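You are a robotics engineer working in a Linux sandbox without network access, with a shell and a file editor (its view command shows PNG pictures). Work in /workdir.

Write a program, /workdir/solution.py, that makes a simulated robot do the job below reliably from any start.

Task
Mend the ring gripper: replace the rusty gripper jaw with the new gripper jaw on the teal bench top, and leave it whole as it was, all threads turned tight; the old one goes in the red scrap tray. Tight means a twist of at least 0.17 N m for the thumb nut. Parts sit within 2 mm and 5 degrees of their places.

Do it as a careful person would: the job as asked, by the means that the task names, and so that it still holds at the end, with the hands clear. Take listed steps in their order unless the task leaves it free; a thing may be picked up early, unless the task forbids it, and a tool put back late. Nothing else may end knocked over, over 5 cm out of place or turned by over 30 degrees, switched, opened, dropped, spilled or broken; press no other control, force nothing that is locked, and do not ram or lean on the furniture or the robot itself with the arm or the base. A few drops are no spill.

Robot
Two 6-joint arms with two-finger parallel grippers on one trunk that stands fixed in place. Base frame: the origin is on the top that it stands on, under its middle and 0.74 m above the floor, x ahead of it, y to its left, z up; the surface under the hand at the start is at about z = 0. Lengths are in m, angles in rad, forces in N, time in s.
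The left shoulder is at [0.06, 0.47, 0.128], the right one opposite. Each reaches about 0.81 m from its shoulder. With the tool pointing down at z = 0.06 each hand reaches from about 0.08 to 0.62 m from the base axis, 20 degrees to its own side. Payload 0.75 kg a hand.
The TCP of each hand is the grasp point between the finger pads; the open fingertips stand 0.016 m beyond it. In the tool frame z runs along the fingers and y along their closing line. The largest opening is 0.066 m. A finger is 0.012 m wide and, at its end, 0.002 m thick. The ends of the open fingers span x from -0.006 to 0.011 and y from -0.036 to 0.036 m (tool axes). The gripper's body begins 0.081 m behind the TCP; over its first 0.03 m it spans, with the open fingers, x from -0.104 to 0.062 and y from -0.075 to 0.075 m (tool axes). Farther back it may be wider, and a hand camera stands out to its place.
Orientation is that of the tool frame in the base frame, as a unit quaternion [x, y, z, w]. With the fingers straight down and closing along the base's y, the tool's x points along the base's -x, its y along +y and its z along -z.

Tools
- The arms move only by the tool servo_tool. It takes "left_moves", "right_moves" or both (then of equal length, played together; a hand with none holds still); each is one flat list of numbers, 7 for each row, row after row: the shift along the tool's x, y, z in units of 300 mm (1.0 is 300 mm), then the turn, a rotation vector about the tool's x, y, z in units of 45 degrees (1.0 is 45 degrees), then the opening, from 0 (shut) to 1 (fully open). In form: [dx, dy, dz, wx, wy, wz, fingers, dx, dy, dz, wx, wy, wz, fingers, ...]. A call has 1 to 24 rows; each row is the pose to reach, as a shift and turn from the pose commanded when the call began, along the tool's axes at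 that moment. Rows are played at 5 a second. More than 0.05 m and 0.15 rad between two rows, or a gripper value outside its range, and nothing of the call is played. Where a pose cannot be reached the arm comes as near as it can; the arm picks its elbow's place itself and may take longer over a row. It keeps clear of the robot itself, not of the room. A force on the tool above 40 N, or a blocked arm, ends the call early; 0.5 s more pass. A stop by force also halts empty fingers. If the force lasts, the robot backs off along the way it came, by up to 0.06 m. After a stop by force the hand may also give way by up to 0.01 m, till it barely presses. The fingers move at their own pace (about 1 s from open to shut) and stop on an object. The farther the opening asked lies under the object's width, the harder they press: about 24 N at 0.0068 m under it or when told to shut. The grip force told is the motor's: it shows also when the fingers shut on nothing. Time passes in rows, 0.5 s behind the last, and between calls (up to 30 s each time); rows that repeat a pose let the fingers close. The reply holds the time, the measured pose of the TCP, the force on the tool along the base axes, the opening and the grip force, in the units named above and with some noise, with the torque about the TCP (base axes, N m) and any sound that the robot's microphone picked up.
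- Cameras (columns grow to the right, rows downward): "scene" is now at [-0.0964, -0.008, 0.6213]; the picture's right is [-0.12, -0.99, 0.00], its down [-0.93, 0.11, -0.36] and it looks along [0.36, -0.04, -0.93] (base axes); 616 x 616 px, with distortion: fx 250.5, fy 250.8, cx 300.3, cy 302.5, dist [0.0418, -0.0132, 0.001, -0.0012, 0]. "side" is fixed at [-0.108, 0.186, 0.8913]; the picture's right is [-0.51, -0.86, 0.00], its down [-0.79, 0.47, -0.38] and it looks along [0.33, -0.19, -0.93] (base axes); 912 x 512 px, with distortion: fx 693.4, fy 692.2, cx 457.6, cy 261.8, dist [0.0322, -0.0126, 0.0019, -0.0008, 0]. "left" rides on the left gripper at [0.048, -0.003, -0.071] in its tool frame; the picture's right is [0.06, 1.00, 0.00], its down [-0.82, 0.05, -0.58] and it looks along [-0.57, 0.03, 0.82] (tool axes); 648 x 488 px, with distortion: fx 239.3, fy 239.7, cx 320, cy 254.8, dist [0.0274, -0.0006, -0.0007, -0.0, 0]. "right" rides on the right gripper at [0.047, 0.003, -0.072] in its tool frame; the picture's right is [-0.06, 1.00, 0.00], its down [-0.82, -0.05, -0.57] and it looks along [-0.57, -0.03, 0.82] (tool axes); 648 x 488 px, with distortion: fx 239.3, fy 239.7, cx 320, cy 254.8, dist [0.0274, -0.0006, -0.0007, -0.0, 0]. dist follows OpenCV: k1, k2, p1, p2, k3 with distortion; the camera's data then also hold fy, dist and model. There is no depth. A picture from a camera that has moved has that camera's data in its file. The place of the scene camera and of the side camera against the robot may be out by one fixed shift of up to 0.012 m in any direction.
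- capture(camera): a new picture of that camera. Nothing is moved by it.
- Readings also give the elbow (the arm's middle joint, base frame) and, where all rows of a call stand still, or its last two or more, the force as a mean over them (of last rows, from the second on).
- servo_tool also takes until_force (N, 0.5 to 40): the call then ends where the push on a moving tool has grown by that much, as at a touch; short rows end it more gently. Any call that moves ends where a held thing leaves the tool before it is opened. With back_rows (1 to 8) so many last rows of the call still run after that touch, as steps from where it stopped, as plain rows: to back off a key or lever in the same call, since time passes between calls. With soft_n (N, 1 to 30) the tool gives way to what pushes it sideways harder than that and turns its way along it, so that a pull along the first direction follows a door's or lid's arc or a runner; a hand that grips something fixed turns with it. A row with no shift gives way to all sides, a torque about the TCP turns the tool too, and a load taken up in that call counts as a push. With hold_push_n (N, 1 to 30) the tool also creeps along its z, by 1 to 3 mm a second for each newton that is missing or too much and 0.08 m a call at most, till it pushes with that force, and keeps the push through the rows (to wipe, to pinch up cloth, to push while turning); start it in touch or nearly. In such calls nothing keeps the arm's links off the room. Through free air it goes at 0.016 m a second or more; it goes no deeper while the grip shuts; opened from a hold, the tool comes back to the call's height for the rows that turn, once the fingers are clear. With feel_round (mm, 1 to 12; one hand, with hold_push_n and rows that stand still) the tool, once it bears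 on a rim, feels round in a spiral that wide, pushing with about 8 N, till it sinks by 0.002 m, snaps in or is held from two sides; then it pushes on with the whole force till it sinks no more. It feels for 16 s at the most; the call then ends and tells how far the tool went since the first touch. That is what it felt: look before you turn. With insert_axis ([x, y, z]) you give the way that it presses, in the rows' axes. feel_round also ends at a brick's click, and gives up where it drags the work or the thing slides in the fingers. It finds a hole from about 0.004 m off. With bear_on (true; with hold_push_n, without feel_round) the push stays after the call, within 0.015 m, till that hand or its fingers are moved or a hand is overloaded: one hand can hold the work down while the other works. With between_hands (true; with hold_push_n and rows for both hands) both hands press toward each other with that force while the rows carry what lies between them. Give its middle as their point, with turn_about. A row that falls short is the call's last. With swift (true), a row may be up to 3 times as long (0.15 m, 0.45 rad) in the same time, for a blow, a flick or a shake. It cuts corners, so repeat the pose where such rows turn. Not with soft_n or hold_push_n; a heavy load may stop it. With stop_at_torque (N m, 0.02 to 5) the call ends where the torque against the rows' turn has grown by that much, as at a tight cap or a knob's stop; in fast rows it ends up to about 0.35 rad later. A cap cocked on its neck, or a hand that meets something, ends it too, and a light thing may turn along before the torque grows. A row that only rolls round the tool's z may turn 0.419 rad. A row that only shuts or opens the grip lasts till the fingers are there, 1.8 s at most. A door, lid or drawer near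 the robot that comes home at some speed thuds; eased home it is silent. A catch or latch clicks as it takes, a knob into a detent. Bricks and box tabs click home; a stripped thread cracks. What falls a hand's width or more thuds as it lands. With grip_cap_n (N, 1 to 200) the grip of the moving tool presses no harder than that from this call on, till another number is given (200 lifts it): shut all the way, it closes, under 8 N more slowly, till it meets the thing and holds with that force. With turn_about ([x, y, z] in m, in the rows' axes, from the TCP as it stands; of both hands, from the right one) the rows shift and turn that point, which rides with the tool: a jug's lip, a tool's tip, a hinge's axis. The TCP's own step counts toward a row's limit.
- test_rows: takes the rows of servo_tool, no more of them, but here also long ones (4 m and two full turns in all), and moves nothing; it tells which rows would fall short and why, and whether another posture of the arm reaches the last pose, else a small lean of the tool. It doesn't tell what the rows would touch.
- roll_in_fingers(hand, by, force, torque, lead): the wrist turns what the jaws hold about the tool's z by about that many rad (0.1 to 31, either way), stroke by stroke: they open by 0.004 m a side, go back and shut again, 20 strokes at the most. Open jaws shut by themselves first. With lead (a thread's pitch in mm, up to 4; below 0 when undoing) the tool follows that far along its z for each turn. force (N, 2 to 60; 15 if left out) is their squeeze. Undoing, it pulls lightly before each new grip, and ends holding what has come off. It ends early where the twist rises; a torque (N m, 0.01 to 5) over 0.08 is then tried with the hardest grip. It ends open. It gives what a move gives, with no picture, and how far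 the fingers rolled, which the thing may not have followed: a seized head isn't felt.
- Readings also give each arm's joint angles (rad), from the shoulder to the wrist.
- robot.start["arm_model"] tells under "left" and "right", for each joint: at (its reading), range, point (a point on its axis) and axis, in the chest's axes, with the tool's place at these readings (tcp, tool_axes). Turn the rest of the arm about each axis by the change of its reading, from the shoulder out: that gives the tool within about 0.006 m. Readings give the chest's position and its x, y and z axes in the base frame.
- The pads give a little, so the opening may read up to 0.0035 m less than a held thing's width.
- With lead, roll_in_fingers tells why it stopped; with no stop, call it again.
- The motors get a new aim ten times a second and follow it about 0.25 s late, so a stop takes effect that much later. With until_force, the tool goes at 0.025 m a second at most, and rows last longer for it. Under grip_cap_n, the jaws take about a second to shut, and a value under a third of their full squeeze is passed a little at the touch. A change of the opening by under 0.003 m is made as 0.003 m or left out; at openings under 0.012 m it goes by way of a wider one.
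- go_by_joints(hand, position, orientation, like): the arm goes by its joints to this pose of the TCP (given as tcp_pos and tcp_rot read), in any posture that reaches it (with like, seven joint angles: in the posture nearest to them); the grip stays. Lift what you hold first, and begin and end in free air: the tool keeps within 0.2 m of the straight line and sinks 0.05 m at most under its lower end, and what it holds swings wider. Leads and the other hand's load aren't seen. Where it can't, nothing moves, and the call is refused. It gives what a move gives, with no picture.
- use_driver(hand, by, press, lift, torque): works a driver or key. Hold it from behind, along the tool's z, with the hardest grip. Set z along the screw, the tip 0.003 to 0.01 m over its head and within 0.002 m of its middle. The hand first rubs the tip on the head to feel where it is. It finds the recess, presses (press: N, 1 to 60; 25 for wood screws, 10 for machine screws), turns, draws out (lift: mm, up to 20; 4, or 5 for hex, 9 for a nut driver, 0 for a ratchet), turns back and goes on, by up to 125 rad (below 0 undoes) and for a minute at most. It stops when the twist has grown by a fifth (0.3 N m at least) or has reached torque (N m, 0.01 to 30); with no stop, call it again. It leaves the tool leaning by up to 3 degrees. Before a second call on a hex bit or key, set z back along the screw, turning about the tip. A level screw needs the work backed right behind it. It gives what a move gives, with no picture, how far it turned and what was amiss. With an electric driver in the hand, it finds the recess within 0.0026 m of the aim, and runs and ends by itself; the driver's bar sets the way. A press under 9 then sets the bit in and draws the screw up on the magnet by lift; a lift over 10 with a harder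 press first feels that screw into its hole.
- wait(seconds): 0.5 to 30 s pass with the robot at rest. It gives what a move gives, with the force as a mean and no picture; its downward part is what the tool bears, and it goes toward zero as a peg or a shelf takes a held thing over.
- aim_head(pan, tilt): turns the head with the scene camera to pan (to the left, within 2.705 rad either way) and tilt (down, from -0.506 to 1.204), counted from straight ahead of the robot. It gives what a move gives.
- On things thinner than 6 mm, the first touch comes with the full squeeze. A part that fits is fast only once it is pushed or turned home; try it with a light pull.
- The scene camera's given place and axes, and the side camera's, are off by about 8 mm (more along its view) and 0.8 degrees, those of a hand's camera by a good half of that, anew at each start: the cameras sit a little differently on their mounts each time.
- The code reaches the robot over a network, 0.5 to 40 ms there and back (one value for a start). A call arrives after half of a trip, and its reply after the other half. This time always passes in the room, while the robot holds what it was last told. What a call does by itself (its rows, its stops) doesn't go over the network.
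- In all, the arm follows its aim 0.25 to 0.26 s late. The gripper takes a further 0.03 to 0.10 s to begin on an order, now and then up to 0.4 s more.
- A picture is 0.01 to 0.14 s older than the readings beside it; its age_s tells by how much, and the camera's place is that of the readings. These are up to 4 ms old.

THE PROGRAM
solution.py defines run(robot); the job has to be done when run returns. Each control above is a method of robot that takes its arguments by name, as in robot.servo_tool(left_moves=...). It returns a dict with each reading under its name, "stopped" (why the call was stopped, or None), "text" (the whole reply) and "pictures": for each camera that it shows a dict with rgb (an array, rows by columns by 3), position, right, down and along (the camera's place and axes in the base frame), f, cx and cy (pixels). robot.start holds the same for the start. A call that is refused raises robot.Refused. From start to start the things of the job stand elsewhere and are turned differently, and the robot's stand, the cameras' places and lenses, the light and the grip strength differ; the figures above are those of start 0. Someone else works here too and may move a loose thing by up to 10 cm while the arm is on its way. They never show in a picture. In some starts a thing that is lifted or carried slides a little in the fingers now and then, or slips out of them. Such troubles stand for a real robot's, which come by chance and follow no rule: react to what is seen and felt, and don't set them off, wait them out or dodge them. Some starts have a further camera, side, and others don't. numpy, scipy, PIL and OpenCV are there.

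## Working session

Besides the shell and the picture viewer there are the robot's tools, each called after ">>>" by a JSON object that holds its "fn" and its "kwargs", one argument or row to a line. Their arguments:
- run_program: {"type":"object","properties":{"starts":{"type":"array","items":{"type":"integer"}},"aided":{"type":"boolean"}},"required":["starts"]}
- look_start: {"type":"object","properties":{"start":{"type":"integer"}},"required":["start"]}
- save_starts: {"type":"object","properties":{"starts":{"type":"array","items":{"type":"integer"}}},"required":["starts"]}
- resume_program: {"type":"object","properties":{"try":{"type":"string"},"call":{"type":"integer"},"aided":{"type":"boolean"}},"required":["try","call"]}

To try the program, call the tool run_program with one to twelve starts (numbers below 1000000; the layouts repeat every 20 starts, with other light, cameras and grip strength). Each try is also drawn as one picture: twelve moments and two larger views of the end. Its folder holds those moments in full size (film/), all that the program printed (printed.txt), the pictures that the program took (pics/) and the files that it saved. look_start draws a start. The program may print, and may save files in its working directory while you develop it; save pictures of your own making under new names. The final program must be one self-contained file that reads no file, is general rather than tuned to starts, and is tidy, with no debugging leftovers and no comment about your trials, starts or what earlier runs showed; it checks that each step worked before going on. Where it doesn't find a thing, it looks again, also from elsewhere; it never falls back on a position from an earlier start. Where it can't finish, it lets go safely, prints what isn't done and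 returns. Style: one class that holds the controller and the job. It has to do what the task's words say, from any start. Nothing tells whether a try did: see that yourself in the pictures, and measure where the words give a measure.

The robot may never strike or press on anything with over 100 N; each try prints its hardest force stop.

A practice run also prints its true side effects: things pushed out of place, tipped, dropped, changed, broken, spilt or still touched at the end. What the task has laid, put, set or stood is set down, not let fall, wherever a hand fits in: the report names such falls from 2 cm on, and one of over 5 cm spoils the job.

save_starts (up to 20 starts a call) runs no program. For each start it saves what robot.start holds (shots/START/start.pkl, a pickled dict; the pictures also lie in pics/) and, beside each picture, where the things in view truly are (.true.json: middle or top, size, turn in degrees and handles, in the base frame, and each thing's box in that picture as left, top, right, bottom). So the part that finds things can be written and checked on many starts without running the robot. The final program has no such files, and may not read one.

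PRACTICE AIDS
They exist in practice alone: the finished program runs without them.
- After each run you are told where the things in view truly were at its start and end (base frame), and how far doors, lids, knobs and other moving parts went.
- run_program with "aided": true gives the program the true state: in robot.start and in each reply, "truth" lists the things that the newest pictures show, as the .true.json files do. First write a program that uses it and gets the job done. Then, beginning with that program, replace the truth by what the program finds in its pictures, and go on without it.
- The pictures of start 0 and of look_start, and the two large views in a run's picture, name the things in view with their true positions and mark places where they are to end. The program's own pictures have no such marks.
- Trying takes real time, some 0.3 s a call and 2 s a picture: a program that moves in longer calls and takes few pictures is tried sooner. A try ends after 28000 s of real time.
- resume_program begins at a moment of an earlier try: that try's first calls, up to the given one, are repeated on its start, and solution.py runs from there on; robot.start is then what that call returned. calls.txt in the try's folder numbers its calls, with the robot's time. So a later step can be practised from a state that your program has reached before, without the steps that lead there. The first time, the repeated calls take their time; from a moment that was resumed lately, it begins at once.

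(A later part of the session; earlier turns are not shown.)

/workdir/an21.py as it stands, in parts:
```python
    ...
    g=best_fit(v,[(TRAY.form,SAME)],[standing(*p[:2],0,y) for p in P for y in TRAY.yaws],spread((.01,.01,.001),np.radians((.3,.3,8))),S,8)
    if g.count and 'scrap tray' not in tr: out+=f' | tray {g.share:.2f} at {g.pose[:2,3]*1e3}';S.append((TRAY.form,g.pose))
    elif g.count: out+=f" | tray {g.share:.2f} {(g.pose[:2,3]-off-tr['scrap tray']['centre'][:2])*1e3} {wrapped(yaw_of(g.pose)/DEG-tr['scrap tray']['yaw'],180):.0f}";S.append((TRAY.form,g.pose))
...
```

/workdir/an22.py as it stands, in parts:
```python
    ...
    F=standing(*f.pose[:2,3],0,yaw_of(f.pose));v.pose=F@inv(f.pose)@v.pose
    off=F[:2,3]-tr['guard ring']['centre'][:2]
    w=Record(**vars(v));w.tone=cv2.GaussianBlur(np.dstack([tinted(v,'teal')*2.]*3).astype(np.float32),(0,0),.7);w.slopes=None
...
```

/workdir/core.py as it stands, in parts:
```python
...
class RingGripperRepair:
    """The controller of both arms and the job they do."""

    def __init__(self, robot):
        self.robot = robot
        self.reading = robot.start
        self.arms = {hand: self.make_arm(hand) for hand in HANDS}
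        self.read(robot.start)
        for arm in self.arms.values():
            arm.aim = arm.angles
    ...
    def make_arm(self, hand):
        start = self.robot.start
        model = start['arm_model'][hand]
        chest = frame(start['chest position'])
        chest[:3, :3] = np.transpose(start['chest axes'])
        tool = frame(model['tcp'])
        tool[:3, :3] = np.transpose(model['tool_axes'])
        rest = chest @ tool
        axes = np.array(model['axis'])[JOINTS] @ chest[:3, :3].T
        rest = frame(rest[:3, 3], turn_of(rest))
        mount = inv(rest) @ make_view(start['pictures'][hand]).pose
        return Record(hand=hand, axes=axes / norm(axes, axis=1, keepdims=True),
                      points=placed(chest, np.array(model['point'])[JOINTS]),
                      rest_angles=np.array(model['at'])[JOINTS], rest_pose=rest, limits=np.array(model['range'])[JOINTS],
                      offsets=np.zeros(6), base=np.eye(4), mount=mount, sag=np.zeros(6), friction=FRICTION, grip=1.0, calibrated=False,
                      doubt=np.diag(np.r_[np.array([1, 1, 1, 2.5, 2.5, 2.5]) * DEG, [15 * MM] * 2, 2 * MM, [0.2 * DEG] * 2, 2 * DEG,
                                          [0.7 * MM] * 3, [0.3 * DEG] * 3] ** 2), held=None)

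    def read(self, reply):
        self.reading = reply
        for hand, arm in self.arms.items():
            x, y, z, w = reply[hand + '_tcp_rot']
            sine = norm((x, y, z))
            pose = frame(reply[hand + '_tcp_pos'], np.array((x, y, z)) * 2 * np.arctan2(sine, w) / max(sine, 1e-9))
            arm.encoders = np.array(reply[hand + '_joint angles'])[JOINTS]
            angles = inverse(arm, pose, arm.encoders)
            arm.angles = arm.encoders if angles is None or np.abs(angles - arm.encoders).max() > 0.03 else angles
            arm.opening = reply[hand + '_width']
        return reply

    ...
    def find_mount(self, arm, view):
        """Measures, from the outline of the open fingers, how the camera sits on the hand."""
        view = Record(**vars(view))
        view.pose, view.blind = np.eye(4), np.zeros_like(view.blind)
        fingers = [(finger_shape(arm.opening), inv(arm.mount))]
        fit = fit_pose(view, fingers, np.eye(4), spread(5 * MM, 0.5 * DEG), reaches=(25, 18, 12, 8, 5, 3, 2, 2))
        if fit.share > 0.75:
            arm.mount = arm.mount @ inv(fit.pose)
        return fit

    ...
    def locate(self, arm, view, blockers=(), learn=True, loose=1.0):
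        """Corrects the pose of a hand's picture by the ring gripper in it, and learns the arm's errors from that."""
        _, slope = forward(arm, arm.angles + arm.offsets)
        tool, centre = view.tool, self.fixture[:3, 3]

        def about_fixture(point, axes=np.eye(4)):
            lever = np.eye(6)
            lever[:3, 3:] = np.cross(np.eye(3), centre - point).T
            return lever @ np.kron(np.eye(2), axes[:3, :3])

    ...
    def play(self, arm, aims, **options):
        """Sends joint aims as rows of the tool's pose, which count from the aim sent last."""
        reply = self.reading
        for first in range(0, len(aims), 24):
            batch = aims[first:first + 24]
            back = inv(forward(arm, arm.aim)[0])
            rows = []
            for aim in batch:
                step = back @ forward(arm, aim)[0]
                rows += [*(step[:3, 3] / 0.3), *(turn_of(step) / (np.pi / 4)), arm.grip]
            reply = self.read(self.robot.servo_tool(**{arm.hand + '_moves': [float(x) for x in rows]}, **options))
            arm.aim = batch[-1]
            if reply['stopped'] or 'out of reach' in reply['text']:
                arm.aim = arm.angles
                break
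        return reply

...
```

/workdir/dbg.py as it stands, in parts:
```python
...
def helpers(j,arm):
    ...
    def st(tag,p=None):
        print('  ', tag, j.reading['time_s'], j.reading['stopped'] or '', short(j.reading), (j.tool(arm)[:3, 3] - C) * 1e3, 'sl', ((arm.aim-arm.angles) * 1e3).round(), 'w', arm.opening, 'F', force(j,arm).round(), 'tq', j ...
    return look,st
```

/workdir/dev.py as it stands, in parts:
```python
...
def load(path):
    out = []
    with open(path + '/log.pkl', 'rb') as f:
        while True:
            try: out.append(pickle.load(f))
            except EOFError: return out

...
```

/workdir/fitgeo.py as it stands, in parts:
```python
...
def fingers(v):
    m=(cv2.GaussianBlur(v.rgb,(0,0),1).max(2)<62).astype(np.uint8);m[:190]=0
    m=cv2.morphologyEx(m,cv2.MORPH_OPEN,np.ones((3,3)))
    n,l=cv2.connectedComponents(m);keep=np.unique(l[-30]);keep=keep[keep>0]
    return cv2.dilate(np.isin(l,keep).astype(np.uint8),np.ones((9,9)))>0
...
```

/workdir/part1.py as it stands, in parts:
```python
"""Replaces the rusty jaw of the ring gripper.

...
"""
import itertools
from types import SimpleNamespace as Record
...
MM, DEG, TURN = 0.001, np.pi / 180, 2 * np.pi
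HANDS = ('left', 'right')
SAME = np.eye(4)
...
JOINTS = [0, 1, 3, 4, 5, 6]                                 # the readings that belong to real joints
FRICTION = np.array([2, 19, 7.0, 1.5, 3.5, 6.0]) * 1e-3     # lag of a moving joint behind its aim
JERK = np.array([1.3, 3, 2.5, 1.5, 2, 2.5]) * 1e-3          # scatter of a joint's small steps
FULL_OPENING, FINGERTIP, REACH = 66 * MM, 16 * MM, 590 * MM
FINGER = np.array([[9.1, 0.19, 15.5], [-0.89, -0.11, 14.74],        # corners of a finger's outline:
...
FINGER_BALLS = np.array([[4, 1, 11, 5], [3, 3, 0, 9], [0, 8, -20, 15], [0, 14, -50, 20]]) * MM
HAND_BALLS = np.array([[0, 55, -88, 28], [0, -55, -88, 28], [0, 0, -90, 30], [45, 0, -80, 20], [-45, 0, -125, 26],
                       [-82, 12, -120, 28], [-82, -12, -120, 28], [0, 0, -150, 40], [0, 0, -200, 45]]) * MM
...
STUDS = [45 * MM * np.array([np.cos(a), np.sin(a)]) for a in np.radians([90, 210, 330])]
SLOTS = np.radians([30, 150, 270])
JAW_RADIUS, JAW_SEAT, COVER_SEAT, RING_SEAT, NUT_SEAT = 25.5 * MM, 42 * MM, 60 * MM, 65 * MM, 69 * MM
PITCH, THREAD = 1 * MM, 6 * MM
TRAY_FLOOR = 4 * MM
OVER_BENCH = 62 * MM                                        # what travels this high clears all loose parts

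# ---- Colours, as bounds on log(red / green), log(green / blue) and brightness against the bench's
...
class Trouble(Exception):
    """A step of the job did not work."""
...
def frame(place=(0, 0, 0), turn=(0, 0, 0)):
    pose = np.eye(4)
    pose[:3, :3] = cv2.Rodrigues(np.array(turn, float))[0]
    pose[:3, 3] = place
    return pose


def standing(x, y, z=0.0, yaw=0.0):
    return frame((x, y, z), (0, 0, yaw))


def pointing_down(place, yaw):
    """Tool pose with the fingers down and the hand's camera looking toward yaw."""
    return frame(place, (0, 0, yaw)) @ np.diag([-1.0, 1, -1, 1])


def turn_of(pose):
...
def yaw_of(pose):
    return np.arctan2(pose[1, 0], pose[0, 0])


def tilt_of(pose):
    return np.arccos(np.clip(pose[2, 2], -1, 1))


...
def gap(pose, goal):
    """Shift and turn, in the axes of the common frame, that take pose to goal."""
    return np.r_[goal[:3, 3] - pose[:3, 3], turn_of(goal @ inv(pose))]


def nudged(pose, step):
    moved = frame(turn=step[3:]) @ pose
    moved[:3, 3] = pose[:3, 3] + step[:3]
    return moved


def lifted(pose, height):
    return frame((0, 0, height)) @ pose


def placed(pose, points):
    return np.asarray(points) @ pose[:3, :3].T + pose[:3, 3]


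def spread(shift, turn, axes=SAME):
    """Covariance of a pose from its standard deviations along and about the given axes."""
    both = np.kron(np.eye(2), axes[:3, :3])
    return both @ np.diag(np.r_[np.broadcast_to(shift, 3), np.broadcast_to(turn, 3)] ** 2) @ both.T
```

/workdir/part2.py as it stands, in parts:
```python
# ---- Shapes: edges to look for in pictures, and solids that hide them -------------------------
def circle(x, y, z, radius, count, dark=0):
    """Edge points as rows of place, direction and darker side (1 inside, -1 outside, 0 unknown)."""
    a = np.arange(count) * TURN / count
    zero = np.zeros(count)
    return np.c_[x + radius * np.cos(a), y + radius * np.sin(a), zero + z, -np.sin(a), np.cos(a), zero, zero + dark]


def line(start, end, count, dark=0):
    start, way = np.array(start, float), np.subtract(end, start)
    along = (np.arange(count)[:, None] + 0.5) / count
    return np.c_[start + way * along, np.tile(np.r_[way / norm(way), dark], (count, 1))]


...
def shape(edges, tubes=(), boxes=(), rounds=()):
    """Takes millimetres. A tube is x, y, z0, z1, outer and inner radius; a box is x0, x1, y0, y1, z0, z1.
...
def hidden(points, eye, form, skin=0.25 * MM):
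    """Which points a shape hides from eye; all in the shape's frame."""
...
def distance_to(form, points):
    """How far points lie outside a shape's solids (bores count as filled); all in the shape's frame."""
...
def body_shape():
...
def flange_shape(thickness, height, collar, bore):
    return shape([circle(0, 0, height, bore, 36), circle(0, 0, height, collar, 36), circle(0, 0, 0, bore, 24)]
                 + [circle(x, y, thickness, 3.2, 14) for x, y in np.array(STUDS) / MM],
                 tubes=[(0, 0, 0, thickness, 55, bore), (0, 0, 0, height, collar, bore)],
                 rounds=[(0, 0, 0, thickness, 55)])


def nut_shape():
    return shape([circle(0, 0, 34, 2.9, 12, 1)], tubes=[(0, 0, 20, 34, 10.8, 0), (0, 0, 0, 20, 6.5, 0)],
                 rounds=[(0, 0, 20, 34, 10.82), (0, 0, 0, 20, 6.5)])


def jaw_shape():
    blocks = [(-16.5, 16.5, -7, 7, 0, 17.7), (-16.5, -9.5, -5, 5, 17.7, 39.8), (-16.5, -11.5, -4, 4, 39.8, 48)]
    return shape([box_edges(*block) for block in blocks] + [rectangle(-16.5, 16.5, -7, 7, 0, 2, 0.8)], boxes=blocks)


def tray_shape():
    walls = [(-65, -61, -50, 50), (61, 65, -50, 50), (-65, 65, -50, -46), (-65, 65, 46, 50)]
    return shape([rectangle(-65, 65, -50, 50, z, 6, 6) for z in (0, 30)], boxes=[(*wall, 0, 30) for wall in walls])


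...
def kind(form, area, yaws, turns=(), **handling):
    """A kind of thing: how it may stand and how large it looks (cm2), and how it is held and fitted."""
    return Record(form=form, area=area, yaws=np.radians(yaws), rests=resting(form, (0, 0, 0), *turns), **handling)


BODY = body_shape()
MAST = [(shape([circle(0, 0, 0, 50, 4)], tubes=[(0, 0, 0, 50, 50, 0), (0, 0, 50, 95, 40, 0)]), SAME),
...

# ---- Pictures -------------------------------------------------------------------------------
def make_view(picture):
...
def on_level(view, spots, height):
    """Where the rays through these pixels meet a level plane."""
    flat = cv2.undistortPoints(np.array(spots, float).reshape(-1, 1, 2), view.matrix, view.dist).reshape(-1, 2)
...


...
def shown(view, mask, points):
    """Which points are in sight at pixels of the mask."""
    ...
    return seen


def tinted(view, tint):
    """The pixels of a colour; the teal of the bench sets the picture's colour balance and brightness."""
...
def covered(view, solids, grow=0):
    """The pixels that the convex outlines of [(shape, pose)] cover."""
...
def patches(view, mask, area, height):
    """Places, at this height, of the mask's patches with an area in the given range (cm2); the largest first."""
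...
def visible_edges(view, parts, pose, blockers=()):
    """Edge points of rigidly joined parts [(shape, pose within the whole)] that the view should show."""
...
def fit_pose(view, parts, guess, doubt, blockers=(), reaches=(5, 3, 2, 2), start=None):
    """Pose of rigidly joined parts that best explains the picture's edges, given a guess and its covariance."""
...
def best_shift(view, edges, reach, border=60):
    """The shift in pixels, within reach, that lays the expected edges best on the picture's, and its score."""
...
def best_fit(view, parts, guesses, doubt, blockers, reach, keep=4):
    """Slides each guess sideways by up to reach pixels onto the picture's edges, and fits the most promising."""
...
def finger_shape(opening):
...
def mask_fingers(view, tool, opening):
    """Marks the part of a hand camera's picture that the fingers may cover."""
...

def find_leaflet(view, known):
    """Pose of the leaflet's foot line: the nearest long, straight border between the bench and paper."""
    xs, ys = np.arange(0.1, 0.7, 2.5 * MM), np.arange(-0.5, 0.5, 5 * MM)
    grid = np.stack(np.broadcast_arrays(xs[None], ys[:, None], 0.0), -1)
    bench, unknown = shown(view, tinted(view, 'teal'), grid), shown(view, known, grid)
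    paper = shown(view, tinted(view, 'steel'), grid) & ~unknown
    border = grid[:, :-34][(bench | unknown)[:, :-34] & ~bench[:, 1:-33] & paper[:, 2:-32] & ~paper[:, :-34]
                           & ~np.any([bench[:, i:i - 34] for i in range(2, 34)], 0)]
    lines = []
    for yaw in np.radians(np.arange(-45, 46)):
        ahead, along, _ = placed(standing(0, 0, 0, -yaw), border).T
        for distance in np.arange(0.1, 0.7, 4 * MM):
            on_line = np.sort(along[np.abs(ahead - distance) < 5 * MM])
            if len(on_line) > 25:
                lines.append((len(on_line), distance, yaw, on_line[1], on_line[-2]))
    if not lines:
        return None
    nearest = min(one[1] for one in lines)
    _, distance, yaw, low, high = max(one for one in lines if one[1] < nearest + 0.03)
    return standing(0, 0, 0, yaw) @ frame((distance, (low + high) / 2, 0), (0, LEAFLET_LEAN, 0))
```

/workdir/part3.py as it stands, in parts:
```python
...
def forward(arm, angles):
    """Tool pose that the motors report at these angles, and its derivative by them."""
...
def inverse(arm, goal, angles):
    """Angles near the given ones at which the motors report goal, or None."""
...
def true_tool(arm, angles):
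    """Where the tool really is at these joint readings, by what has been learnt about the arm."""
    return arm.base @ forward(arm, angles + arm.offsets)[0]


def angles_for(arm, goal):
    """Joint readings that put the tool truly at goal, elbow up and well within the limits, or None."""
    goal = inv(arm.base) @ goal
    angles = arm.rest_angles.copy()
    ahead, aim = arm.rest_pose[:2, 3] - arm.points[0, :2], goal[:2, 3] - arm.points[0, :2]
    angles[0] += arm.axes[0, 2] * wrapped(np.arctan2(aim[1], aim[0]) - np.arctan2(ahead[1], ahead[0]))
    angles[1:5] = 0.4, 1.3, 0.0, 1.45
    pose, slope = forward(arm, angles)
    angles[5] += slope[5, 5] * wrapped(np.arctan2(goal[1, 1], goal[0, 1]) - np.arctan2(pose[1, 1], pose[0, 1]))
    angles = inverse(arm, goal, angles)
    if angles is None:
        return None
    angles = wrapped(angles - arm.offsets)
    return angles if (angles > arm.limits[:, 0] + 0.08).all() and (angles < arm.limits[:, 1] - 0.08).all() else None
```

```bash
cd /workdir && python - <<'EOF'
import re
s=open('part2.py').read()
old=s[s.index("BODY = body_shape()"):s.index("# ---- Pictures")]
new='''def tolerances(aside, up, tilt, yaw):
    return np.r_[aside * MM, aside * MM, up * MM, tilt * DEG, tilt * DEG, yaw * DEG]


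def thing(name, what, tint, seat=None):
    """Its state is 'home' in its seat, 'threaded' part way, 'held' in a hand, 'loose' at its pose, or 'lost'."""
    return Record(name=name, kind=what, tint=tint, seat=seat, state='lost' if seat is None else 'home',
                  pose=None, held=None)


BODY = body_shape()
MAST_FOOT = shape([circle(0, 0, 35, 52.5, 40)], tubes=[(0, 0, 0, 50, 53, 0), (0, 0, 50, 95, 42, 0)])
MAST_POLE = shape([circle(0, 0, 0, 21, 4)], tubes=[(0, 0, z, z + 100, 21, 0) for z in range(0, 500, 100)])
SHOULDER = shape([circle(0, 0, 0, 115, 4)], tubes=[(0, 0, 0, 30, 115, 0), (0, 0, 30, 170, 75, 0)])
MAST = [(MAST_FOOT, SAME), (MAST_POLE, frame((-0.008, 0, 0.09), (0, -0.24, 0)))]
LEAFLET = shape([line((0, -210, 0), (0, 210, 0), 2)], boxes=[(0, 30, y, y + 105, 0, 300) for y in range(-210, 210, 105)])
LEAFLET_LEAN = 27 * DEG

# width: as the fingers read it; space: the free radius it needs on the bench; catches: the heights over its
# seat at which it sticks unless it is lined up within its tolerance.
TRAY = kind(tray_shape(), (40, 400), range(-90, 90, 6))
RING = kind(flange_shape(4, 20, 25.9, 22.5), (30, 200), range(-60, 60, 4), grips=grips(0, 23, 3, (270, 30, 150)),
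            width=50.6 * MM, opening=66 * MM, space=80 * MM, catches=(19 * MM, 11.8 * MM),
            tolerance=tolerances(0.3, 1, 0.7, 0.3))
COVER = kind(flange_shape(5, 24, 21.8, 18.25), (30, 200), range(-60, 60, 4), grips=grips(0, 24, 3, (270, 30, 150)),
             width=43 * MM, opening=60 * MM, space=80 * MM, catches=(16.8 * MM,),
             tolerance=tolerances(0.3, 1, 0.7, 0.3))
NUT = kind(nut_shape(), (1, 20), range(0, 360, 15), [(85, 0, 0), (180, 0, 0)], grips=grips(0, 29, 1, range(0, 360, 30)),
           width=20.8 * MM, opening=32 * MM, space=45 * MM, catches=(8.8 * MM,), tolerance=tolerances(0.5, 1, 1, 20))
JAW = kind(jaw_shape(), (0.6, 20), range(0, 360, 10), [(90, 0, 0), (-90, 0, 0), (0, -90, 0), (0, 133, 0)],
           grips=grips(-2.5, 28, 4, (180, 0)), width=13.2 * MM, opening=28 * MM, space=50 * MM, catches=(7.6 * MM,),
           tolerance=tolerances(0.3, 1, 1, 0.5))


'''
s=s.replace(old,new)
s=s.replace('''def find_leaflet(view, known):''','''def find_mast(view):
    """Pose of the mast's foot, by its outline against the bench."""
    bench = Record(**vars(view))
    bench.tone = cv2.GaussianBlur(np.dstack([2 * tinted(view, 'teal')] * 3).astype(np.float32), (0, 0), 0.7)
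    bench.slopes = None
    fit = best_fit(bench, [(MAST_FOOT, SAME)], [SAME], spread((0.01, 0.01, 0.002), 0.1 * DEG), MAST[1:], 12)
    return standing(*fit.pose[:2, 3]) if fit.share > 0.6 else SAME


def find_leaflet(view, known):''')
open('part2.py','w').write(s)
s=open('part1.py').read()
s=s.replace('''def tilt_of(pose):''','''def heading(tool):
    """The yaw toward which the hand's camera looks."""
    return np.arctan2(-tool[0, 1], tool[1, 1])


def tilt_of(pose):''')
s=s.replace('''OVER_BENCH = 62 * MM                                        # what travels this high clears all loose parts
''','''
# ---- Ways of working ------------------------------------------------------------------------
MARGIN, OVERHEAD, HOVER = 8 * MM, 15 * MM, 50 * MM          # room kept beside things, over them, and before a grip
CLEAR, GIVE = 2.5 * MM, 4.5 * MM                            # height before a landing, and the lag that tells of it
NUT_GRIP = 104 * MM                                         # height of the tool while it turns a nut
SEATING_TORQUE, TIGHT_TORQUE = 0.10, 0.125                  # a nut meets its seat; the wrist's reading at a tight one
''')
s=s.replace("FULL_OPENING, FINGERTIP, REACH = 66 * MM, 16 * MM, 590 * MM","FULL_OPENING, REACH = 66 * MM, (180 * MM, 560 * MM)")
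open('part1.py','w').write(s)
s=open('part3.py').read()
s=s.replace("return arm.base @ forward(arm, angles + arm.offsets)[0]","return arm.shift @ arm.base @ forward(arm, angles + arm.offsets)[0]")
s=s.replace("goal = inv(arm.base) @ goal","goal = inv(arm.shift @ arm.base) @ goal")
s=s.rstrip('\n')+'''


def straight_path(arm, angles, goal):
    """Joint angles along which the tool goes in a straight line to goal, or None."""
    end = angles_for(arm, goal)
    if end is None:
        return None
    start, path = true_tool(arm, angles)[:3, 3], []
    count = int(max(norm(goal[:3, 3] - start) / (25 * MM), np.abs(end - angles).max() / 0.3))
    for part in np.arange(1, count + 1) / (count + 1):
        between = angles + (end - angles) * part
        pose = true_tool(arm, between)
        pose[:3, 3] = start + (goal[:3, 3] - start) * part
        straight = inverse(arm, inv(arm.shift @ arm.base) @ pose, between + arm.offsets)
        path.append(between if straight is None else straight - arm.offsets)
    return path + [end]


def slope_at(arm, point=(0, 0, 0)):
    """How a point of the tool shifts and turns with each joint."""
    slope = np.kron(np.eye(2), arm.base[:3, :3]) @ forward(arm, arm.angles + arm.offsets)[1]
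    slope[:3] += np.cross(slope[3:].T, true_tool(arm, arm.angles)[:3, :3] @ point).T
    return slope


def fine_step(arm, miss, tolerance, point):
    """The joint step that best makes up for a miss; joints scatter, so it uses only those that help more than that."""
    slope, miss = slope_at(arm, point) / tolerance[:, None], miss / tolerance
    scatter = norm(slope, axis=0) * JERK
    options = []
    for chosen in map(list, itertools.product((False, True), repeat=6)):
        if any(chosen):
            step = np.zeros(6)
            step[chosen] = np.linalg.lstsq(slope[:, chosen], miss, rcond=None)[0]
            options.append((norm(miss - slope @ step) ** 2 + norm(scatter[chosen]) ** 2, step))
    return min(options, key=lambda option: option[0])[1]


def hand_balls(opening, load=None):
    """Balls (place in the tool's frame, radius) that stand for the hand and for what it holds."""
    finger = FINGER_BALLS + (0, opening / 2, 0, 0)
    corners = placed(load.held, load.kind.form.corners) if load else np.zeros((0, 3))
    return np.vstack([HAND_BALLS, finger, finger * (1, -1, 1, 1), np.c_[corners, np.zeros(len(corners))]])


def room(tool, balls, solids):
    """How far the balls keep from the solids [(shape, pose)]."""
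    return min((distance_to(form, placed(inv(pose) @ tool, balls[:, :3])) - balls[:, 3]).min() for form, pose in solids)


def raised(tool, balls, level):
    """The tool pose lifted till all the balls are above level."""
    return lifted(tool, max(0, level - (placed(tool, balls[:, :3])[:, 2] - balls[:, 3]).min()))


'''
open('part3.py','w').write(s)
EOF
cat > part4.py <<'EOF'
class RingGripperRepair:
    """The controller of both arms and the job they do."""

    def __init__(self, robot):
        self.robot = robot
        self.arms = [self.make_arm(hand) for hand in HANDS]
        self.arm = self.arms[0]
        self.read(robot.start)
        for arm in self.arms:
            arm.aim = arm.angles
        self.fixture, self.scene_mount = SAME, SAME
        self.furniture = MAST + [(SHOULDER, standing(*arm.points[0, :2])) for arm in self.arms]
        self.nuts = [thing(f'thumb nut {i + 1}', NUT, 'brass', standing(*stud, NUT_SEAT)) for i, stud in enumerate(STUDS)]
        self.ring = thing('guard ring', RING, 'orange', standing(0, 0, RING_SEAT))
        self.cover = thing('jaw cover', COVER, 'steel', standing(0, 0, COVER_SEAT))
        self.jaws = [thing('jaw', JAW, 'steel', standing(0, 0, JAW_SEAT, slot) @ frame((JAW_RADIUS, 0, 0))) for slot in SLOTS]
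        self.rusty_jaw, self.new_jaw = None, thing('new jaw', JAW, 'steel')
        self.tray = thing('scrap tray', TRAY, 'red')
        self.things = [*self.nuts, self.ring, self.cover, *self.jaws, self.new_jaw, self.tray]

    # ---- The job --------------------------------------------------------------------------------
    def run(self):
        steps = [('find the ring gripper', self.prepare)]
        steps += [(f'take off the {part.name}', partial(self.take_off, part)) for part in (*self.nuts, self.ring, self.cover)]
        steps += [('find the rusty jaw', self.find_rust), ('put the rusty jaw in the tray', self.scrap)]
        steps += [(f'fit the {part.name}', partial(self.fit, part)) for part in (self.new_jaw, self.cover, self.ring)]
        steps += [(f'screw on the {nut.name}', partial(self.screw_on, nut)) for nut in self.nuts]
        steps += [('check the ring gripper', self.check_whole)]
        while steps and self.attempt(*steps[0]):
            steps.pop(0)
        self.attempt('get the hands clear', self.finish)
        print('Not done: ' + '; '.join(name for name, _ in steps) if steps else 'The ring gripper is mended.')

    def attempt(self, name, step, tries=6):
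        for _ in range(tries):
            try:
                self.loosen_empty_hand()
                step()
                return True
            except (Trouble, self.robot.Refused) as trouble:
                print(f'Trying to {name}: {trouble}')
        return False

    def prepare(self):
        for self.arm in self.arms:
            self.go(self.parking())
        self.survey()
        self.arm = min(self.arms, key=lambda arm: norm(arm.points[0, :2] - self.fixture[:2, 3]))
        self.use(self.arm)

    def take_off(self, part):
        if part.kind is NUT and part.state in ('home', 'threaded'):
            self.unscrew(part)
        if part.state == 'home':
            self.fetch(part)
        if part.state == 'held':
            self.put_aside(part)
        if part.state == 'lost':
            self.find(part)

    def find_rust(self):
        for turn in (0, 90 * DEG, -90 * DEG):
            view = self.visit(self.fixture[:3, 3] + (0, 0, COVER_SEAT), turn)
            rust = tinted(view, 'rust')
            shares = [rust[covered(view, [(JAW.form, jaw.pose)]) & ~view.blind].sum() for jaw in self.jaws]
            if view.located and max(shares) > 150 + 3 * sorted(shares)[1]:
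                self.rusty_jaw = self.jaws[int(np.argmax(shares))]
                self.rusty_jaw.name, self.rusty_jaw.tint = 'rusty jaw', 'rust'
                self.new_jaw.seat = self.rusty_jaw.seat
                return
        raise Trouble('no jaw looks rustier than the others')

    def scrap(self):
        jaw, tray = self.rusty_jaw, self.tray
        if tray.state == 'lost':
            self.find(tray)
        goals = [tray.pose @ standing(x * MM, 0, TRAY_FLOOR, yaw) for x in (0, 25, -25) for yaw in np.arange(8) * TURN / 8]
        inside = lambda: (np.abs(placed(inv(tray.pose), jaw.pose[:3, 3])) < np.array([55, 40, 25]) * MM).all()
        if jaw.state == 'lost':
            self.find(jaw)
        if jaw.state == 'loose' and inside():
            return
        goal = inv(tray.pose) @ self.bring(jaw, goals)
        self.travel(lifted(tray.pose @ goal, HOVER) @ inv(jaw.held))
        self.confirm(self.look(), tray)
        self.set_down(tray.pose @ goal)
        self.confirm(self.look(), tray)
        self.leave(jaw)
        if not inside():
            raise Trouble('the rusty jaw is not in the tray')

    def fit(self, part):
        seat = self.fixture @ part.seat
        self.bring(part, [seat])
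        self.insert(part, seat)
        self.set_down(seat)
        if part.pose[2, 3] > seat[2, 3] + 3 * MM:
            raise Trouble(f'the {part.name} sticks above its seat')
        self.leave(part)
        if not self.sits(part):
            raise Trouble(f'the {part.name} does not sit in its place')
        part.state, part.pose = 'home', seat

    def check_whole(self):
        for turn in (0, 90 * DEG, -90 * DEG):
            view = self.visit(self.fixture[:3, 3] + (0, 0, RING_SEAT), turn)
            if view.located and all(self.follow(view, part) and self.sits(part) for part in (*self.nuts, self.ring)):
                return
        raise Trouble('the ring gripper does not look whole')

    def finish(self):
        if self.arm.load:
            self.put_aside(self.arm.load)
        self.travel(self.parking())

    def sits(self, part):
        miss = gap(part.pose, self.fixture @ part.seat)
        return norm(miss[:3]) < 2 * MM and norm(miss[3:5 if part.kind is NUT else 6]) < 4 * DEG

    # ---- Nuts -----------------------------------------------------------------------------------
    def unscrew(self, nut):
        """Turns a nut off, stroke by stroke, and ends holding it."""
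        first, last = self.wrist_span(nut)
        left = THREAD - self.reach_nut(nut, first)
        for count in range(40):
            stroke, ahead = last - first, 1 * MM
            if count < 2:
                stroke, ahead = min(stroke, 0.8 * (count + 1)), 3 * MM
            elif left > 0.6 * stroke * PITCH / TURN:
                stroke = min(stroke, left / PITCH * TURN - stroke / 2)
            self.grip_nut(nut, first, ahead)
            self.roll(stroke)
            left -= stroke / TURN * PITCH
            nut.pose = lifted(self.fixture @ nut.seat, min(THREAD - left, THREAD))
            if left < 2 * PITCH and self.comes_off(nut):
                self.lift(nut)
                return
            self.let_go(NUT.opening)
            if left < -2 * PITCH:
                break
        raise Trouble(f'the {nut.name} does not come off')

    def screw_on(self, nut):
        if nut.state != 'threaded':
            self.bring(nut, [self.fixture @ nut.seat @ standing(0, 0, 0, yaw) for yaw in np.arange(12) * TURN / 12])
        first, last = self.wrist_span(nut)
        if nut.state == 'held':
            self.start_thread(nut, first, last)
            left = THREAD - (last - first) / TURN * PITCH
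        else:
            left = self.reach_nut(nut, last) - 0.6 * MM
        while left > -3 * PITCH:
            stroke = min(last - first, max(left, 0) / PITCH * TURN + 1.7)
            self.grip_nut(nut, last, 1 * MM)
            met_seat = self.roll(-stroke, stop_at_torque=SEATING_TORQUE)['stopped']
            self.let_go(NUT.opening)
            left -= stroke / TURN * PITCH
            if (met_seat or left < -1.5 * PITCH) and self.tighten(nut):
                self.leave(nut)
                nut.state = 'threaded'
                if not self.sits(nut):
                    raise Trouble(f'the {nut.name} is tight above its seat')
                nut.state, nut.pose = 'home', self.fixture @ nut.seat
                return
        raise Trouble(f'the {nut.name} does not get tight')

    def start_thread(self, nut, first, last):
        """Sets the held nut on its stud and turns it till a light pull no longer lifts it."""
        self.insert(nut, self.upright(nut, (self.fixture @ nut.seat)[:3, 3], last))
        self.roll(first - last)
        if self.comes_off(nut):
            self.lift(nut)
            self.put_aside(nut)
            raise Trouble(f'the thread of the {nut.name} did not take')
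        self.let_go(NUT.opening)
        nut.state = 'threaded'

    def tighten(self, nut):
        """Quick, short strokes that end with the fingers slipping; tells whether the nut stood up to them."""
        yaw, torques = heading(self.tool()) + 0.4, []
        for _ in range(6):
            self.grip_nut(nut, yaw, 3 * MM)
            torques.append(self.roll(-0.4)[self.arm.hand + '_wrist_torque'][2])
            self.let_go(NUT.opening)
        return np.mean(torques[2:]) > TIGHT_TORQUE

    def wrist_span(self, nut):
        """The first and last heading of the longest turn that the hand has room for over a nut's stud."""
        place, step = np.r_[(self.fixture @ nut.seat)[:2, 3], NUT_GRIP], TURN / 36
        free = [self.fits(self.arm, pointing_down(place, i * step), hand_balls(NUT.opening), nut) for i in range(36)]
        runs = [(len(list(itertools.takewhile(bool, np.roll(free, -i)))), i) for i in range(36)]
        length, start = max(runs)
        if length < 10:
            raise Trouble(f'there is no room to turn the {nut.name}')
        return start * step, (start + length - 1) * step

    def over_nut(self, nut, yaw, ahead):
        return pointing_down(np.r_[(self.fixture @ nut.seat)[:2, 3], NUT_GRIP], yaw) @ frame((-ahead, 0, 0))

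    def reach_nut(self, nut, yaw):
        """Brings the open fingers down round a nut on its stud; returns how high it stands over its seat."""
        tool = self.over_nut(nut, yaw, 1 * MM)
        self.set_fingers(NUT.opening)
        self.travel(lifted(tool, 35 * MM))
        if not self.follow(self.look(), nut):
            raise Trouble(f'the {nut.name} is not on its stud')
        seat = self.fixture @ nut.seat
        height = 0.0 if nut.state == 'home' else np.clip(nut.pose[2, 3] - seat[2, 3], 0, THREAD)
        nut.pose = lifted(seat, height)
        self.lower(tool)
        self.look()
        nut.state = 'threaded'
        return height

    def grip_nut(self, nut, yaw, ahead):
        arm, tool = self.arm, self.over_nut(nut, yaw, ahead)
        self.roll((angles_for(arm, tool)[5] - arm.angles[5]) * np.sign(slope_at(arm)[5, 5]))
        self.trim(tool, tolerances(0.6, 1.5, 0.8, 3))
        self.grip(nut)

    def comes_off(self, nut):
        """Pulls lightly at the gripped nut, and tells whether it follows."""
        before = self.tool()
        self.dip(self.arm.angles, -8 * MM)
        if self.tool()[2, 3] < before[2, 3] + 2 * MM:
            return False
        if nut.state != 'held':
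            nut.pose = lifted(self.fixture @ nut.seat, THREAD)
            self.take(nut, before)
        return True

    # ---- Handling parts -------------------------------------------------------------------------
    def bring(self, part, goals):
        """Gets a part into a hand that can take it to one of the goals, if need be by way of the bench."""
        for _ in range(4):
            if part.state != 'held':
                self.fetch(part, self.holds(part, goals))
            balls = hand_balls(part.kind.opening, part)
            for goal in goals if self.well_held(part) else ():
                if self.fits(self.arm, goal @ inv(part.held), balls, part):
                    return goal
            self.put_aside(part, self.holds(part, goals))
        raise Trouble(f'no grip takes the {part.name} to its place')

    def well_held(self, part):
        misses = [gap(part.held, inv(grip)) for grip in part.kind.grips]
        if part.kind is NUT:
            return norm(misses[0][:2]) < 2 * MM and abs(misses[0][2]) < 4 * MM and norm(part.held[:2, 2]) < 4 * DEG
        return any(norm(miss[:3]) < 6 * MM and norm(miss[3:]) < 10 * DEG for miss in misses)

    def holds(self, part, poses=None):
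        """The pairs of arm and grip with room at one of these poses of a part; the working arm comes first."""
        balls = hand_balls(part.kind.opening)
        return [(arm, grip) for arm in sorted(self.arms, key=lambda arm: arm is not self.arm) for grip in part.kind.grips
                if any(self.fits(arm, pose @ grip, balls, part) for pose in poses or [part.pose])]

    def fetch(self, part, wanted=()):
        """Picks a part up, by one of the wanted holds if it can."""
        if part.state == 'lost':
            self.find(part)
        holds = self.holds(part)
        holds = [hold for hold in holds if any(hold[0] is arm and hold[1] is grip for arm, grip in wanted)] or holds
        if not holds:
            raise Trouble(f'no hand gets at the {part.name}')
        arm, grip = holds[0]
        if part.kind is NUT:
            grip = min((grip for one, grip in holds if one is arm), key=lambda grip: self.effort(arm, part.pose @ grip))
        self.use(arm)
        self.set_fingers(part.kind.opening)
        self.travel(lifted(part.pose @ grip, HOVER))
        self.confirm(self.look(), part)
        if not self.fits(arm, part.pose @ grip, hand_balls(part.kind.opening), part, 0):
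            raise Trouble(f'the {part.name} has been moved')
        self.lower(part.pose @ grip)
        self.confirm(self.look(), part)
        self.trim(part.pose @ grip, tolerances(0.5, 1.2, 0.8, 1))
        self.grip(part)
        self.take(part, self.tool())
        self.lift(part)

    def grip(self, part):
        self.set_fingers(0)
        if abs(self.arm.opening - part.kind.width) > 3 * MM:
            raise Trouble(f'the fingers did not shut on the {part.name}')

    def take(self, part, tool):
        self.arm.load, part.state, part.held = part, 'held', inv(tool) @ part.pose

    def lift(self, part):
        self.go(lifted(self.tool(), 25 * MM), pace=5 * MM)
        self.look()

    def put_aside(self, part, wanted=()):
        """Sets the held part down on a free piece of the bench, where one of the wanted holds has room."""
        balls, bare = hand_balls(part.kind.opening + 12 * MM, part), hand_balls(part.kind.opening)
        yaws = heading(self.tool()) + np.array([0, 1, -1, 2, -2, 3, -3, 4]) * TURN / 8
        for place, yaw in itertools.product(self.free_places(part.kind.space), yaws):
            goal = self.upright(part, place, yaw)
            if (not wanted or any(self.fits(arm, goal @ grip, bare, part, 2 * MARGIN) for arm, grip in wanted)) \
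                    and self.fits(self.arm, goal @ inv(part.held), balls, part, 2 * MARGIN):
                self.travel(lifted(goal, HOVER) @ inv(part.held))
                self.look()
                self.set_down(goal)
                self.leave(part)
                return
        raise Trouble(f'there is no room for the {part.name} on the bench')

    def upright(self, part, place, yaw):
        """The upright pose of the held part at place in which the hand has this heading."""
        return standing(*place, yaw - heading(inv(part.held)))

    def set_down(self, goal):
        """Lowers the held part till it rests at goal."""
        part = self.arm.load
        self.lower(self.before_landing(goal, CLEAR + 1 * MM))
        if not self.land(CLEAR + 7 * MM):
            raise Trouble(f'nothing bears the {part.name}')

    def leave(self, part):
        """Lets go of a part, draws back and looks whether it has stayed."""
        self.let_go(part.kind.opening + 10 * MM)
        part.state = 'loose'
        self.go(lifted(self.tool(), 35 * MM), pace=12 * MM)
        self.confirm(self.look(), part)

    def insert(self, part, seat):
        """Feels the held part past the heights at which it may stick, measuring it anew before each touch."""
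        self.travel(lifted(seat, 40 * MM) @ inv(part.held))
        self.look()
        for catch in part.kind.catches:
            goal = lifted(seat, catch)
            self.lower(self.before_landing(goal, CLEAR))
            for attempt in range(16):
                bias = 0.25 * MM * np.sqrt(max(attempt - 1, 0)) * np.array([np.cos(2.4 * attempt), np.sin(2.4 * attempt), 0])
                self.line_up(frame(bias) @ goal)
                self.land(CLEAR + 3.5 * MM)
                if part.pose[2, 3] < goal[2, 3] - 1.6 * MM:
                    break
                self.dip(self.arm.angles, -CLEAR - 1 * MM)
            else:
                raise Trouble(f'the {part.name} does not go in')

    def line_up(self, goal):
        """Brings the held part to where a short landing takes it to goal."""
        part = self.arm.load
        for _ in range(4):
            self.look()
            tool, point = self.before_landing(goal, CLEAR), part.held[:3, 3]
            if self.trim(tool, part.kind.tolerance, point, tries=0):
                return
            self.trim(tool, part.kind.tolerance, point)

    def before_landing(self, goal, height):
        """The tool pose from which the shoulder alone lowers the held part by height to goal."""
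        held = self.arm.load.held
        way = slope_at(self.arm, held[:3, 3])[:, 1]
        return nudged(goal, way * height / way[2]) @ inv(held)

    # ---- Finding things -------------------------------------------------------------------------
    def survey(self):
        """Finds the ring gripper, the mast and the leaflet with the scene camera."""
        parts = self.assembly()
        for aim in (None, (0, 1.2), (0.7, 1.1), (-0.7, 1.1), (0, 0.8)):
            if aim:
                self.read(self.robot.aim_head(pan=aim[0], tilt=aim[1]))
            view = self.scene_view()
            guesses = [standing(*place[:2], 0, yaw) for place in patches(view, tinted(view, 'orange'), (15, 200), RING_SEAT)
                       for yaw in np.arange(36) * TURN / 36]
            fit = best_fit(view, parts, guesses, spread((0.01, 0.01, 0.008), np.radians((0.8, 0.8, 8))), (), 8, 6)
            if fit.share > 0.62:
                break
        else:
            raise Trouble('the ring gripper is nowhere to be seen')
        given, level = view.pose, standing(*fit.pose[:2, 3], 0, yaw_of(fit.pose))
        view.pose = level @ inv(fit.pose) @ view.pose
        centring = inv(find_mast(view))
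        view.pose, self.fixture = centring @ view.pose, centring @ level
        self.scene_mount = self.scene_mount @ inv(given) @ view.pose
        for part in self.things:
            if part.state == 'home':
                part.pose = self.fixture @ part.seat
        self.discover(view, self.tray)
        leaflet = find_leaflet(view, covered(view, self.solids(), 3))
        self.furniture = self.furniture[:4] + ([] if leaflet is None else [(LEAFLET, leaflet)])

    def scene_view(self):
        view = make_view(self.robot.capture(camera='scene')['pictures']['scene'])
        view.pose = view.pose @ self.scene_mount
        return view

    def free_places(self, space):
        """Places of bare bench, this wide around, that the working arm reaches; those near the ring gripper first."""
        view, pitch = self.scene_view(), 10 * MM
        grid = np.stack(np.meshgrid(np.arange(-0.1, 0.6, pitch), np.arange(-0.6, 0.6, pitch), 0.0), -1)[:, :, 0]
        bare = shown(view, cv2.medianBlur(tinted(view, 'teal').astype(np.uint8), 5) > 0, grid)
        wide = cv2.distanceTransform(np.pad(bare, 1).astype(np.uint8), cv2.DIST_L2, 5)[1:-1, 1:-1] * pitch
        reach = norm(grid[..., :2] - self.arm.points[0, :2], axis=2)
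        places = grid[(wide > space) & (reach > 0.24) & (reach < REACH[1] - 0.02) & (grid[..., 0] > 0.03)]
        return places[np.argsort(norm(places - self.fixture[:3, 3], axis=1))]

    def find(self, part):
        """Looks for a thing where it was last, then where the scene camera shows its colour, then all over the bench."""
        def places():
            if part.pose is not None:
                yield part.pose[:3, 3] * (1, 1, 0)
            if not self.arm.load:
                self.travel(self.parking())
            yield from self.sightings(self.scene_view(), part)[:4]
            for x, y in itertools.product((0.12, 0.3), (0.3, 0.15, 0, -0.15, -0.3)):
                yield np.array([x, y, 0])

        part.state = 'lost'
        for place in places():
            if self.viewpoint(place) and self.discover(self.visit(place), part):
                return
        raise Trouble(f'the {part.name} is nowhere to be seen')

    def viewpoint(self, place, turn=0.0):
        """An arm and a pose of its hand from which the camera sees place, or None."""
        for arm in sorted(self.arms, key=lambda arm: arm is not self.arm)[:1 if self.arm.load else 2]:
            way, balls = place[:2] - arm.points[0, :2], hand_balls(FULL_OPENING, arm.load)
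            for back, yaw in itertools.product((0.04, 0.09), np.arctan2(way[1], way[0]) + turn + np.radians([0, 45, -45, 90, -90, 180])):
                tool = raised(pointing_down(place, yaw) @ frame((back, 0, 0)), balls, max(self.level(), place[2] + HOVER))
                eye, target = placed(inv(self.fixture), [placed(tool, arm.mount[:3, 3]), place + (0, 0, 15 * MM)])
                if self.fits(arm, tool, balls, None, 3 * MARGIN) and (norm(target[:2]) < 0.06 or not hidden(target[None], eye, BODY)[0]):
                    return arm, tool
        return None

    def visit(self, place, turn=0.0):
        found = self.viewpoint(place, turn)
        if not found:
            raise Trouble('no hand gets near enough for a look')
        self.use(found[0])
        self.travel(found[1])
        return self.look()

    def sightings(self, view, part):
        """Places where the view shows a patch of a thing's colour that is no other known thing."""
        alike = [(other.kind.form, other.pose) for other in self.things
                 if other is not part and other.state != 'lost' and (other.tint == part.tint or part.tint == 'steel')]
        alike += self.furniture + [(BODY, self.fixture)] * (part.tint == 'steel')
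        return patches(view, tinted(view, part.tint) & ~covered(view, alike, 4), part.kind.area, 15 * MM)

    def discover(self, view, part):
        """Fits a thing, in any way it can lie, to the patches of its colour."""
        yaw = 0 if part.pose is None else yaw_of(part.pose)
        guesses = [standing(*place[:2], 0, yaw + turn) @ rest for place in self.sightings(view, part)[:3]
                   for rest in part.kind.rests for turn in part.kind.yaws]
        doubt = spread((6 * MM, 6 * MM, 1.5 * MM), np.radians((0.7, 0.7, 8)))
        fit = best_fit(view, [(part.kind.form, SAME)], guesses, doubt, self.solids(part), 24, 8)
        return self.accept(fit, part)

    def follow(self, view, part):
        """Measures a thing that is about where it was."""
        shapes, others = [(part.kind.form, SAME)], self.solids(part)
        doubt = spread((3 * MM, 3 * MM, 2 * MM), np.radians((0.7, 0.7, 4)))
        fits = [fit_pose(view, shapes, part.pose, doubt, others), best_fit(view, shapes, [part.pose], doubt, others, 25)]
        return self.accept(max(fits, key=merit), part)

    def accept(self, fit, part):
        if fit.share < 0.55 or fit.count < 25:
            return False
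        part.pose = fit.pose
        if part.state == 'lost':
            part.state = 'loose'
        return True

    def confirm(self, view, part):
        """Makes sure that a thing is still where the hand expects it."""
        if part.state == 'home':
            if not view.located:
                raise Trouble('the ring gripper does not show in the picture')
        elif not self.follow(view, part):
            part.state = 'lost'
            self.discover(view, part)
            raise Trouble(f'the {part.name} is not where it was')

    # ---- Room -----------------------------------------------------------------------------------
    def assembly(self):
        return [(BODY, SAME)] + [(part.kind.form, part.seat) for part in self.things if part.state == 'home']

    def solids(self, without=None):
        return [(BODY, self.fixture)] + [(part.kind.form, part.pose) for part in self.things
                                         if part is not without and part.state != 'lost']

    def level(self):
        """The height at which things can be carried over all that stands on the bench."""
        return OVERHEAD + max(placed(pose, form.corners)[:, 2].max() for form, pose in self.solids(self.arm.load))

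    def fits(self, arm, tool, balls, part, margin=MARGIN):
        """Whether an arm can come straight down to this pose and keep clear of all but the part it deals with."""
        if not REACH[0] < norm(tool[:2, 3] - arm.points[0, :2]) < REACH[1]:
            return False
        at_fixture = norm(tool[:2, 3] - self.fixture[:2, 3]) < 55 * MM
        solids = self.furniture + ([] if at_fixture else self.solids(part))
        top = raised(tool, balls, self.level())
        heights = np.linspace(0, top[2, 3] - tool[2, 3], 3)
        return (all(room(lifted(tool, height), balls, solids) > margin for height in heights)
                and angles_for(arm, tool) is not None and angles_for(arm, top) is not None)

    def effort(self, arm, tool):
        return abs(angles_for(arm, tool)[5] - arm.angles[5] / 2)

    def parking(self):
        return pointing_down((0.24, 0.96 * self.arm.points[0, 1], 0.29), 0)

    # ---- Readings and calibration ---------------------------------------------------------------
    def make_arm(self, hand):
        start = self.robot.start
        model = start['arm_model'][hand]
        chest, tool = frame(start['chest position']), frame(model['tcp'])
        chest[:3, :3], tool[:3, :3] = np.transpose(start['chest axes']), np.transpose(model['tool_axes'])
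        rest = frame((chest @ tool)[:3, 3], turn_of(chest @ tool))
        axes = np.array(model['axis'])[JOINTS] @ chest[:3, :3].T
        errors = np.r_[np.radians([1, 1, 1, 2.5, 2.5, 2.5]),                      # offsets of the joints,
                       np.array([8, 8, 2]) * MM, np.radians([0.2, 0.2, 1.5]),     # pose of the arm's base,
                       [0.7 * MM] * 3, [0.3 * DEG] * 3]                           # and of the camera on the hand
        return Record(hand=hand, axes=axes / norm(axes, axis=1, keepdims=True), rest_pose=rest,
                      points=placed(chest, np.array(model['point'])[JOINTS]), rest_angles=np.array(model['at'])[JOINTS],
                      limits=np.array(model['range'])[JOINTS], mount=inv(rest) @ make_view(start['pictures'][hand]).pose,
                      offsets=np.zeros(6), base=SAME, shift=SAME, doubt=np.diag(errors ** 2), lessons=[], mount_known=False,
                      sag=np.zeros(6), friction=FRICTION, grip=1.0, load=None)

    def read(self, reply):
        for arm in self.arms:
            x, y, z, w = reply[arm.hand + '_tcp_rot']
            sine = norm((x, y, z))
            pose = frame(reply[arm.hand + '_tcp_pos'], np.array((x, y, z)) * 2 * np.arctan2(sine, w) / max(sine, 1e-9))
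            encoders = np.array(reply[arm.hand + '_joint angles'])[JOINTS]
            angles = inverse(arm, pose, encoders)
            arm.angles = encoders if angles is None or np.abs(angles - encoders).max() > 0.03 else angles
            arm.opening = reply[arm.hand + '_width']
            if arm.load:
                arm.load.pose = true_tool(arm, arm.angles) @ arm.load.held
        return reply

    def tool(self):
        return true_tool(self.arm, self.arm.angles)

    def use(self, arm):
        """Makes arm the working one, parks the other, and calibrates it if that is still to do."""
        if arm is not self.arm:
            self.travel(self.parking())
            self.arm = arm
        if len(arm.lessons) < 3:
            self.calibrate()

    def calibrate(self):
        """Looks at the ring gripper from several sides, to learn how far the arm's readings are off."""
        arm, balls = self.arm, hand_balls(FULL_OPENING)
        way = self.fixture[:2, 3] - arm.points[0, :2]
        toward, way = np.arctan2(way[1], way[0]), way / norm(way)
        self.set_fingers(FULL_OPENING)
        for back, height, turn in ((0.06, 0.19, 0), (0.02, 0.17, 65), (0.02, 0.16, -65), (0.13, 0.15, 0)):
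            poses = (pointing_down(np.r_[self.fixture[:2, 3] - more * way, height if arm.lessons else 0.19], toward + turn * DEG)
                     for more in back + np.arange(0, 0.2, 0.02))
            tool = next((pose for pose in poses if self.fits(arm, pose, balls, None, 35 * MM)), None)
            if tool is not None:
                self.travel(tool)
                self.look()
        if len(arm.lessons) < 3:
            raise Trouble(f'the {arm.hand} hand does not make out the ring gripper')

    def look(self):
        """A picture from the working hand; what the hand holds and how it stands to the ring gripper are measured."""
        arm = self.arm
        view = make_view(self.robot.capture(camera=arm.hand)['pictures'][arm.hand])
        if not arm.mount_known:
            self.find_mount(view)
        view.pose = self.tool() @ arm.mount
        mask_fingers(view, self.tool(), arm.opening)
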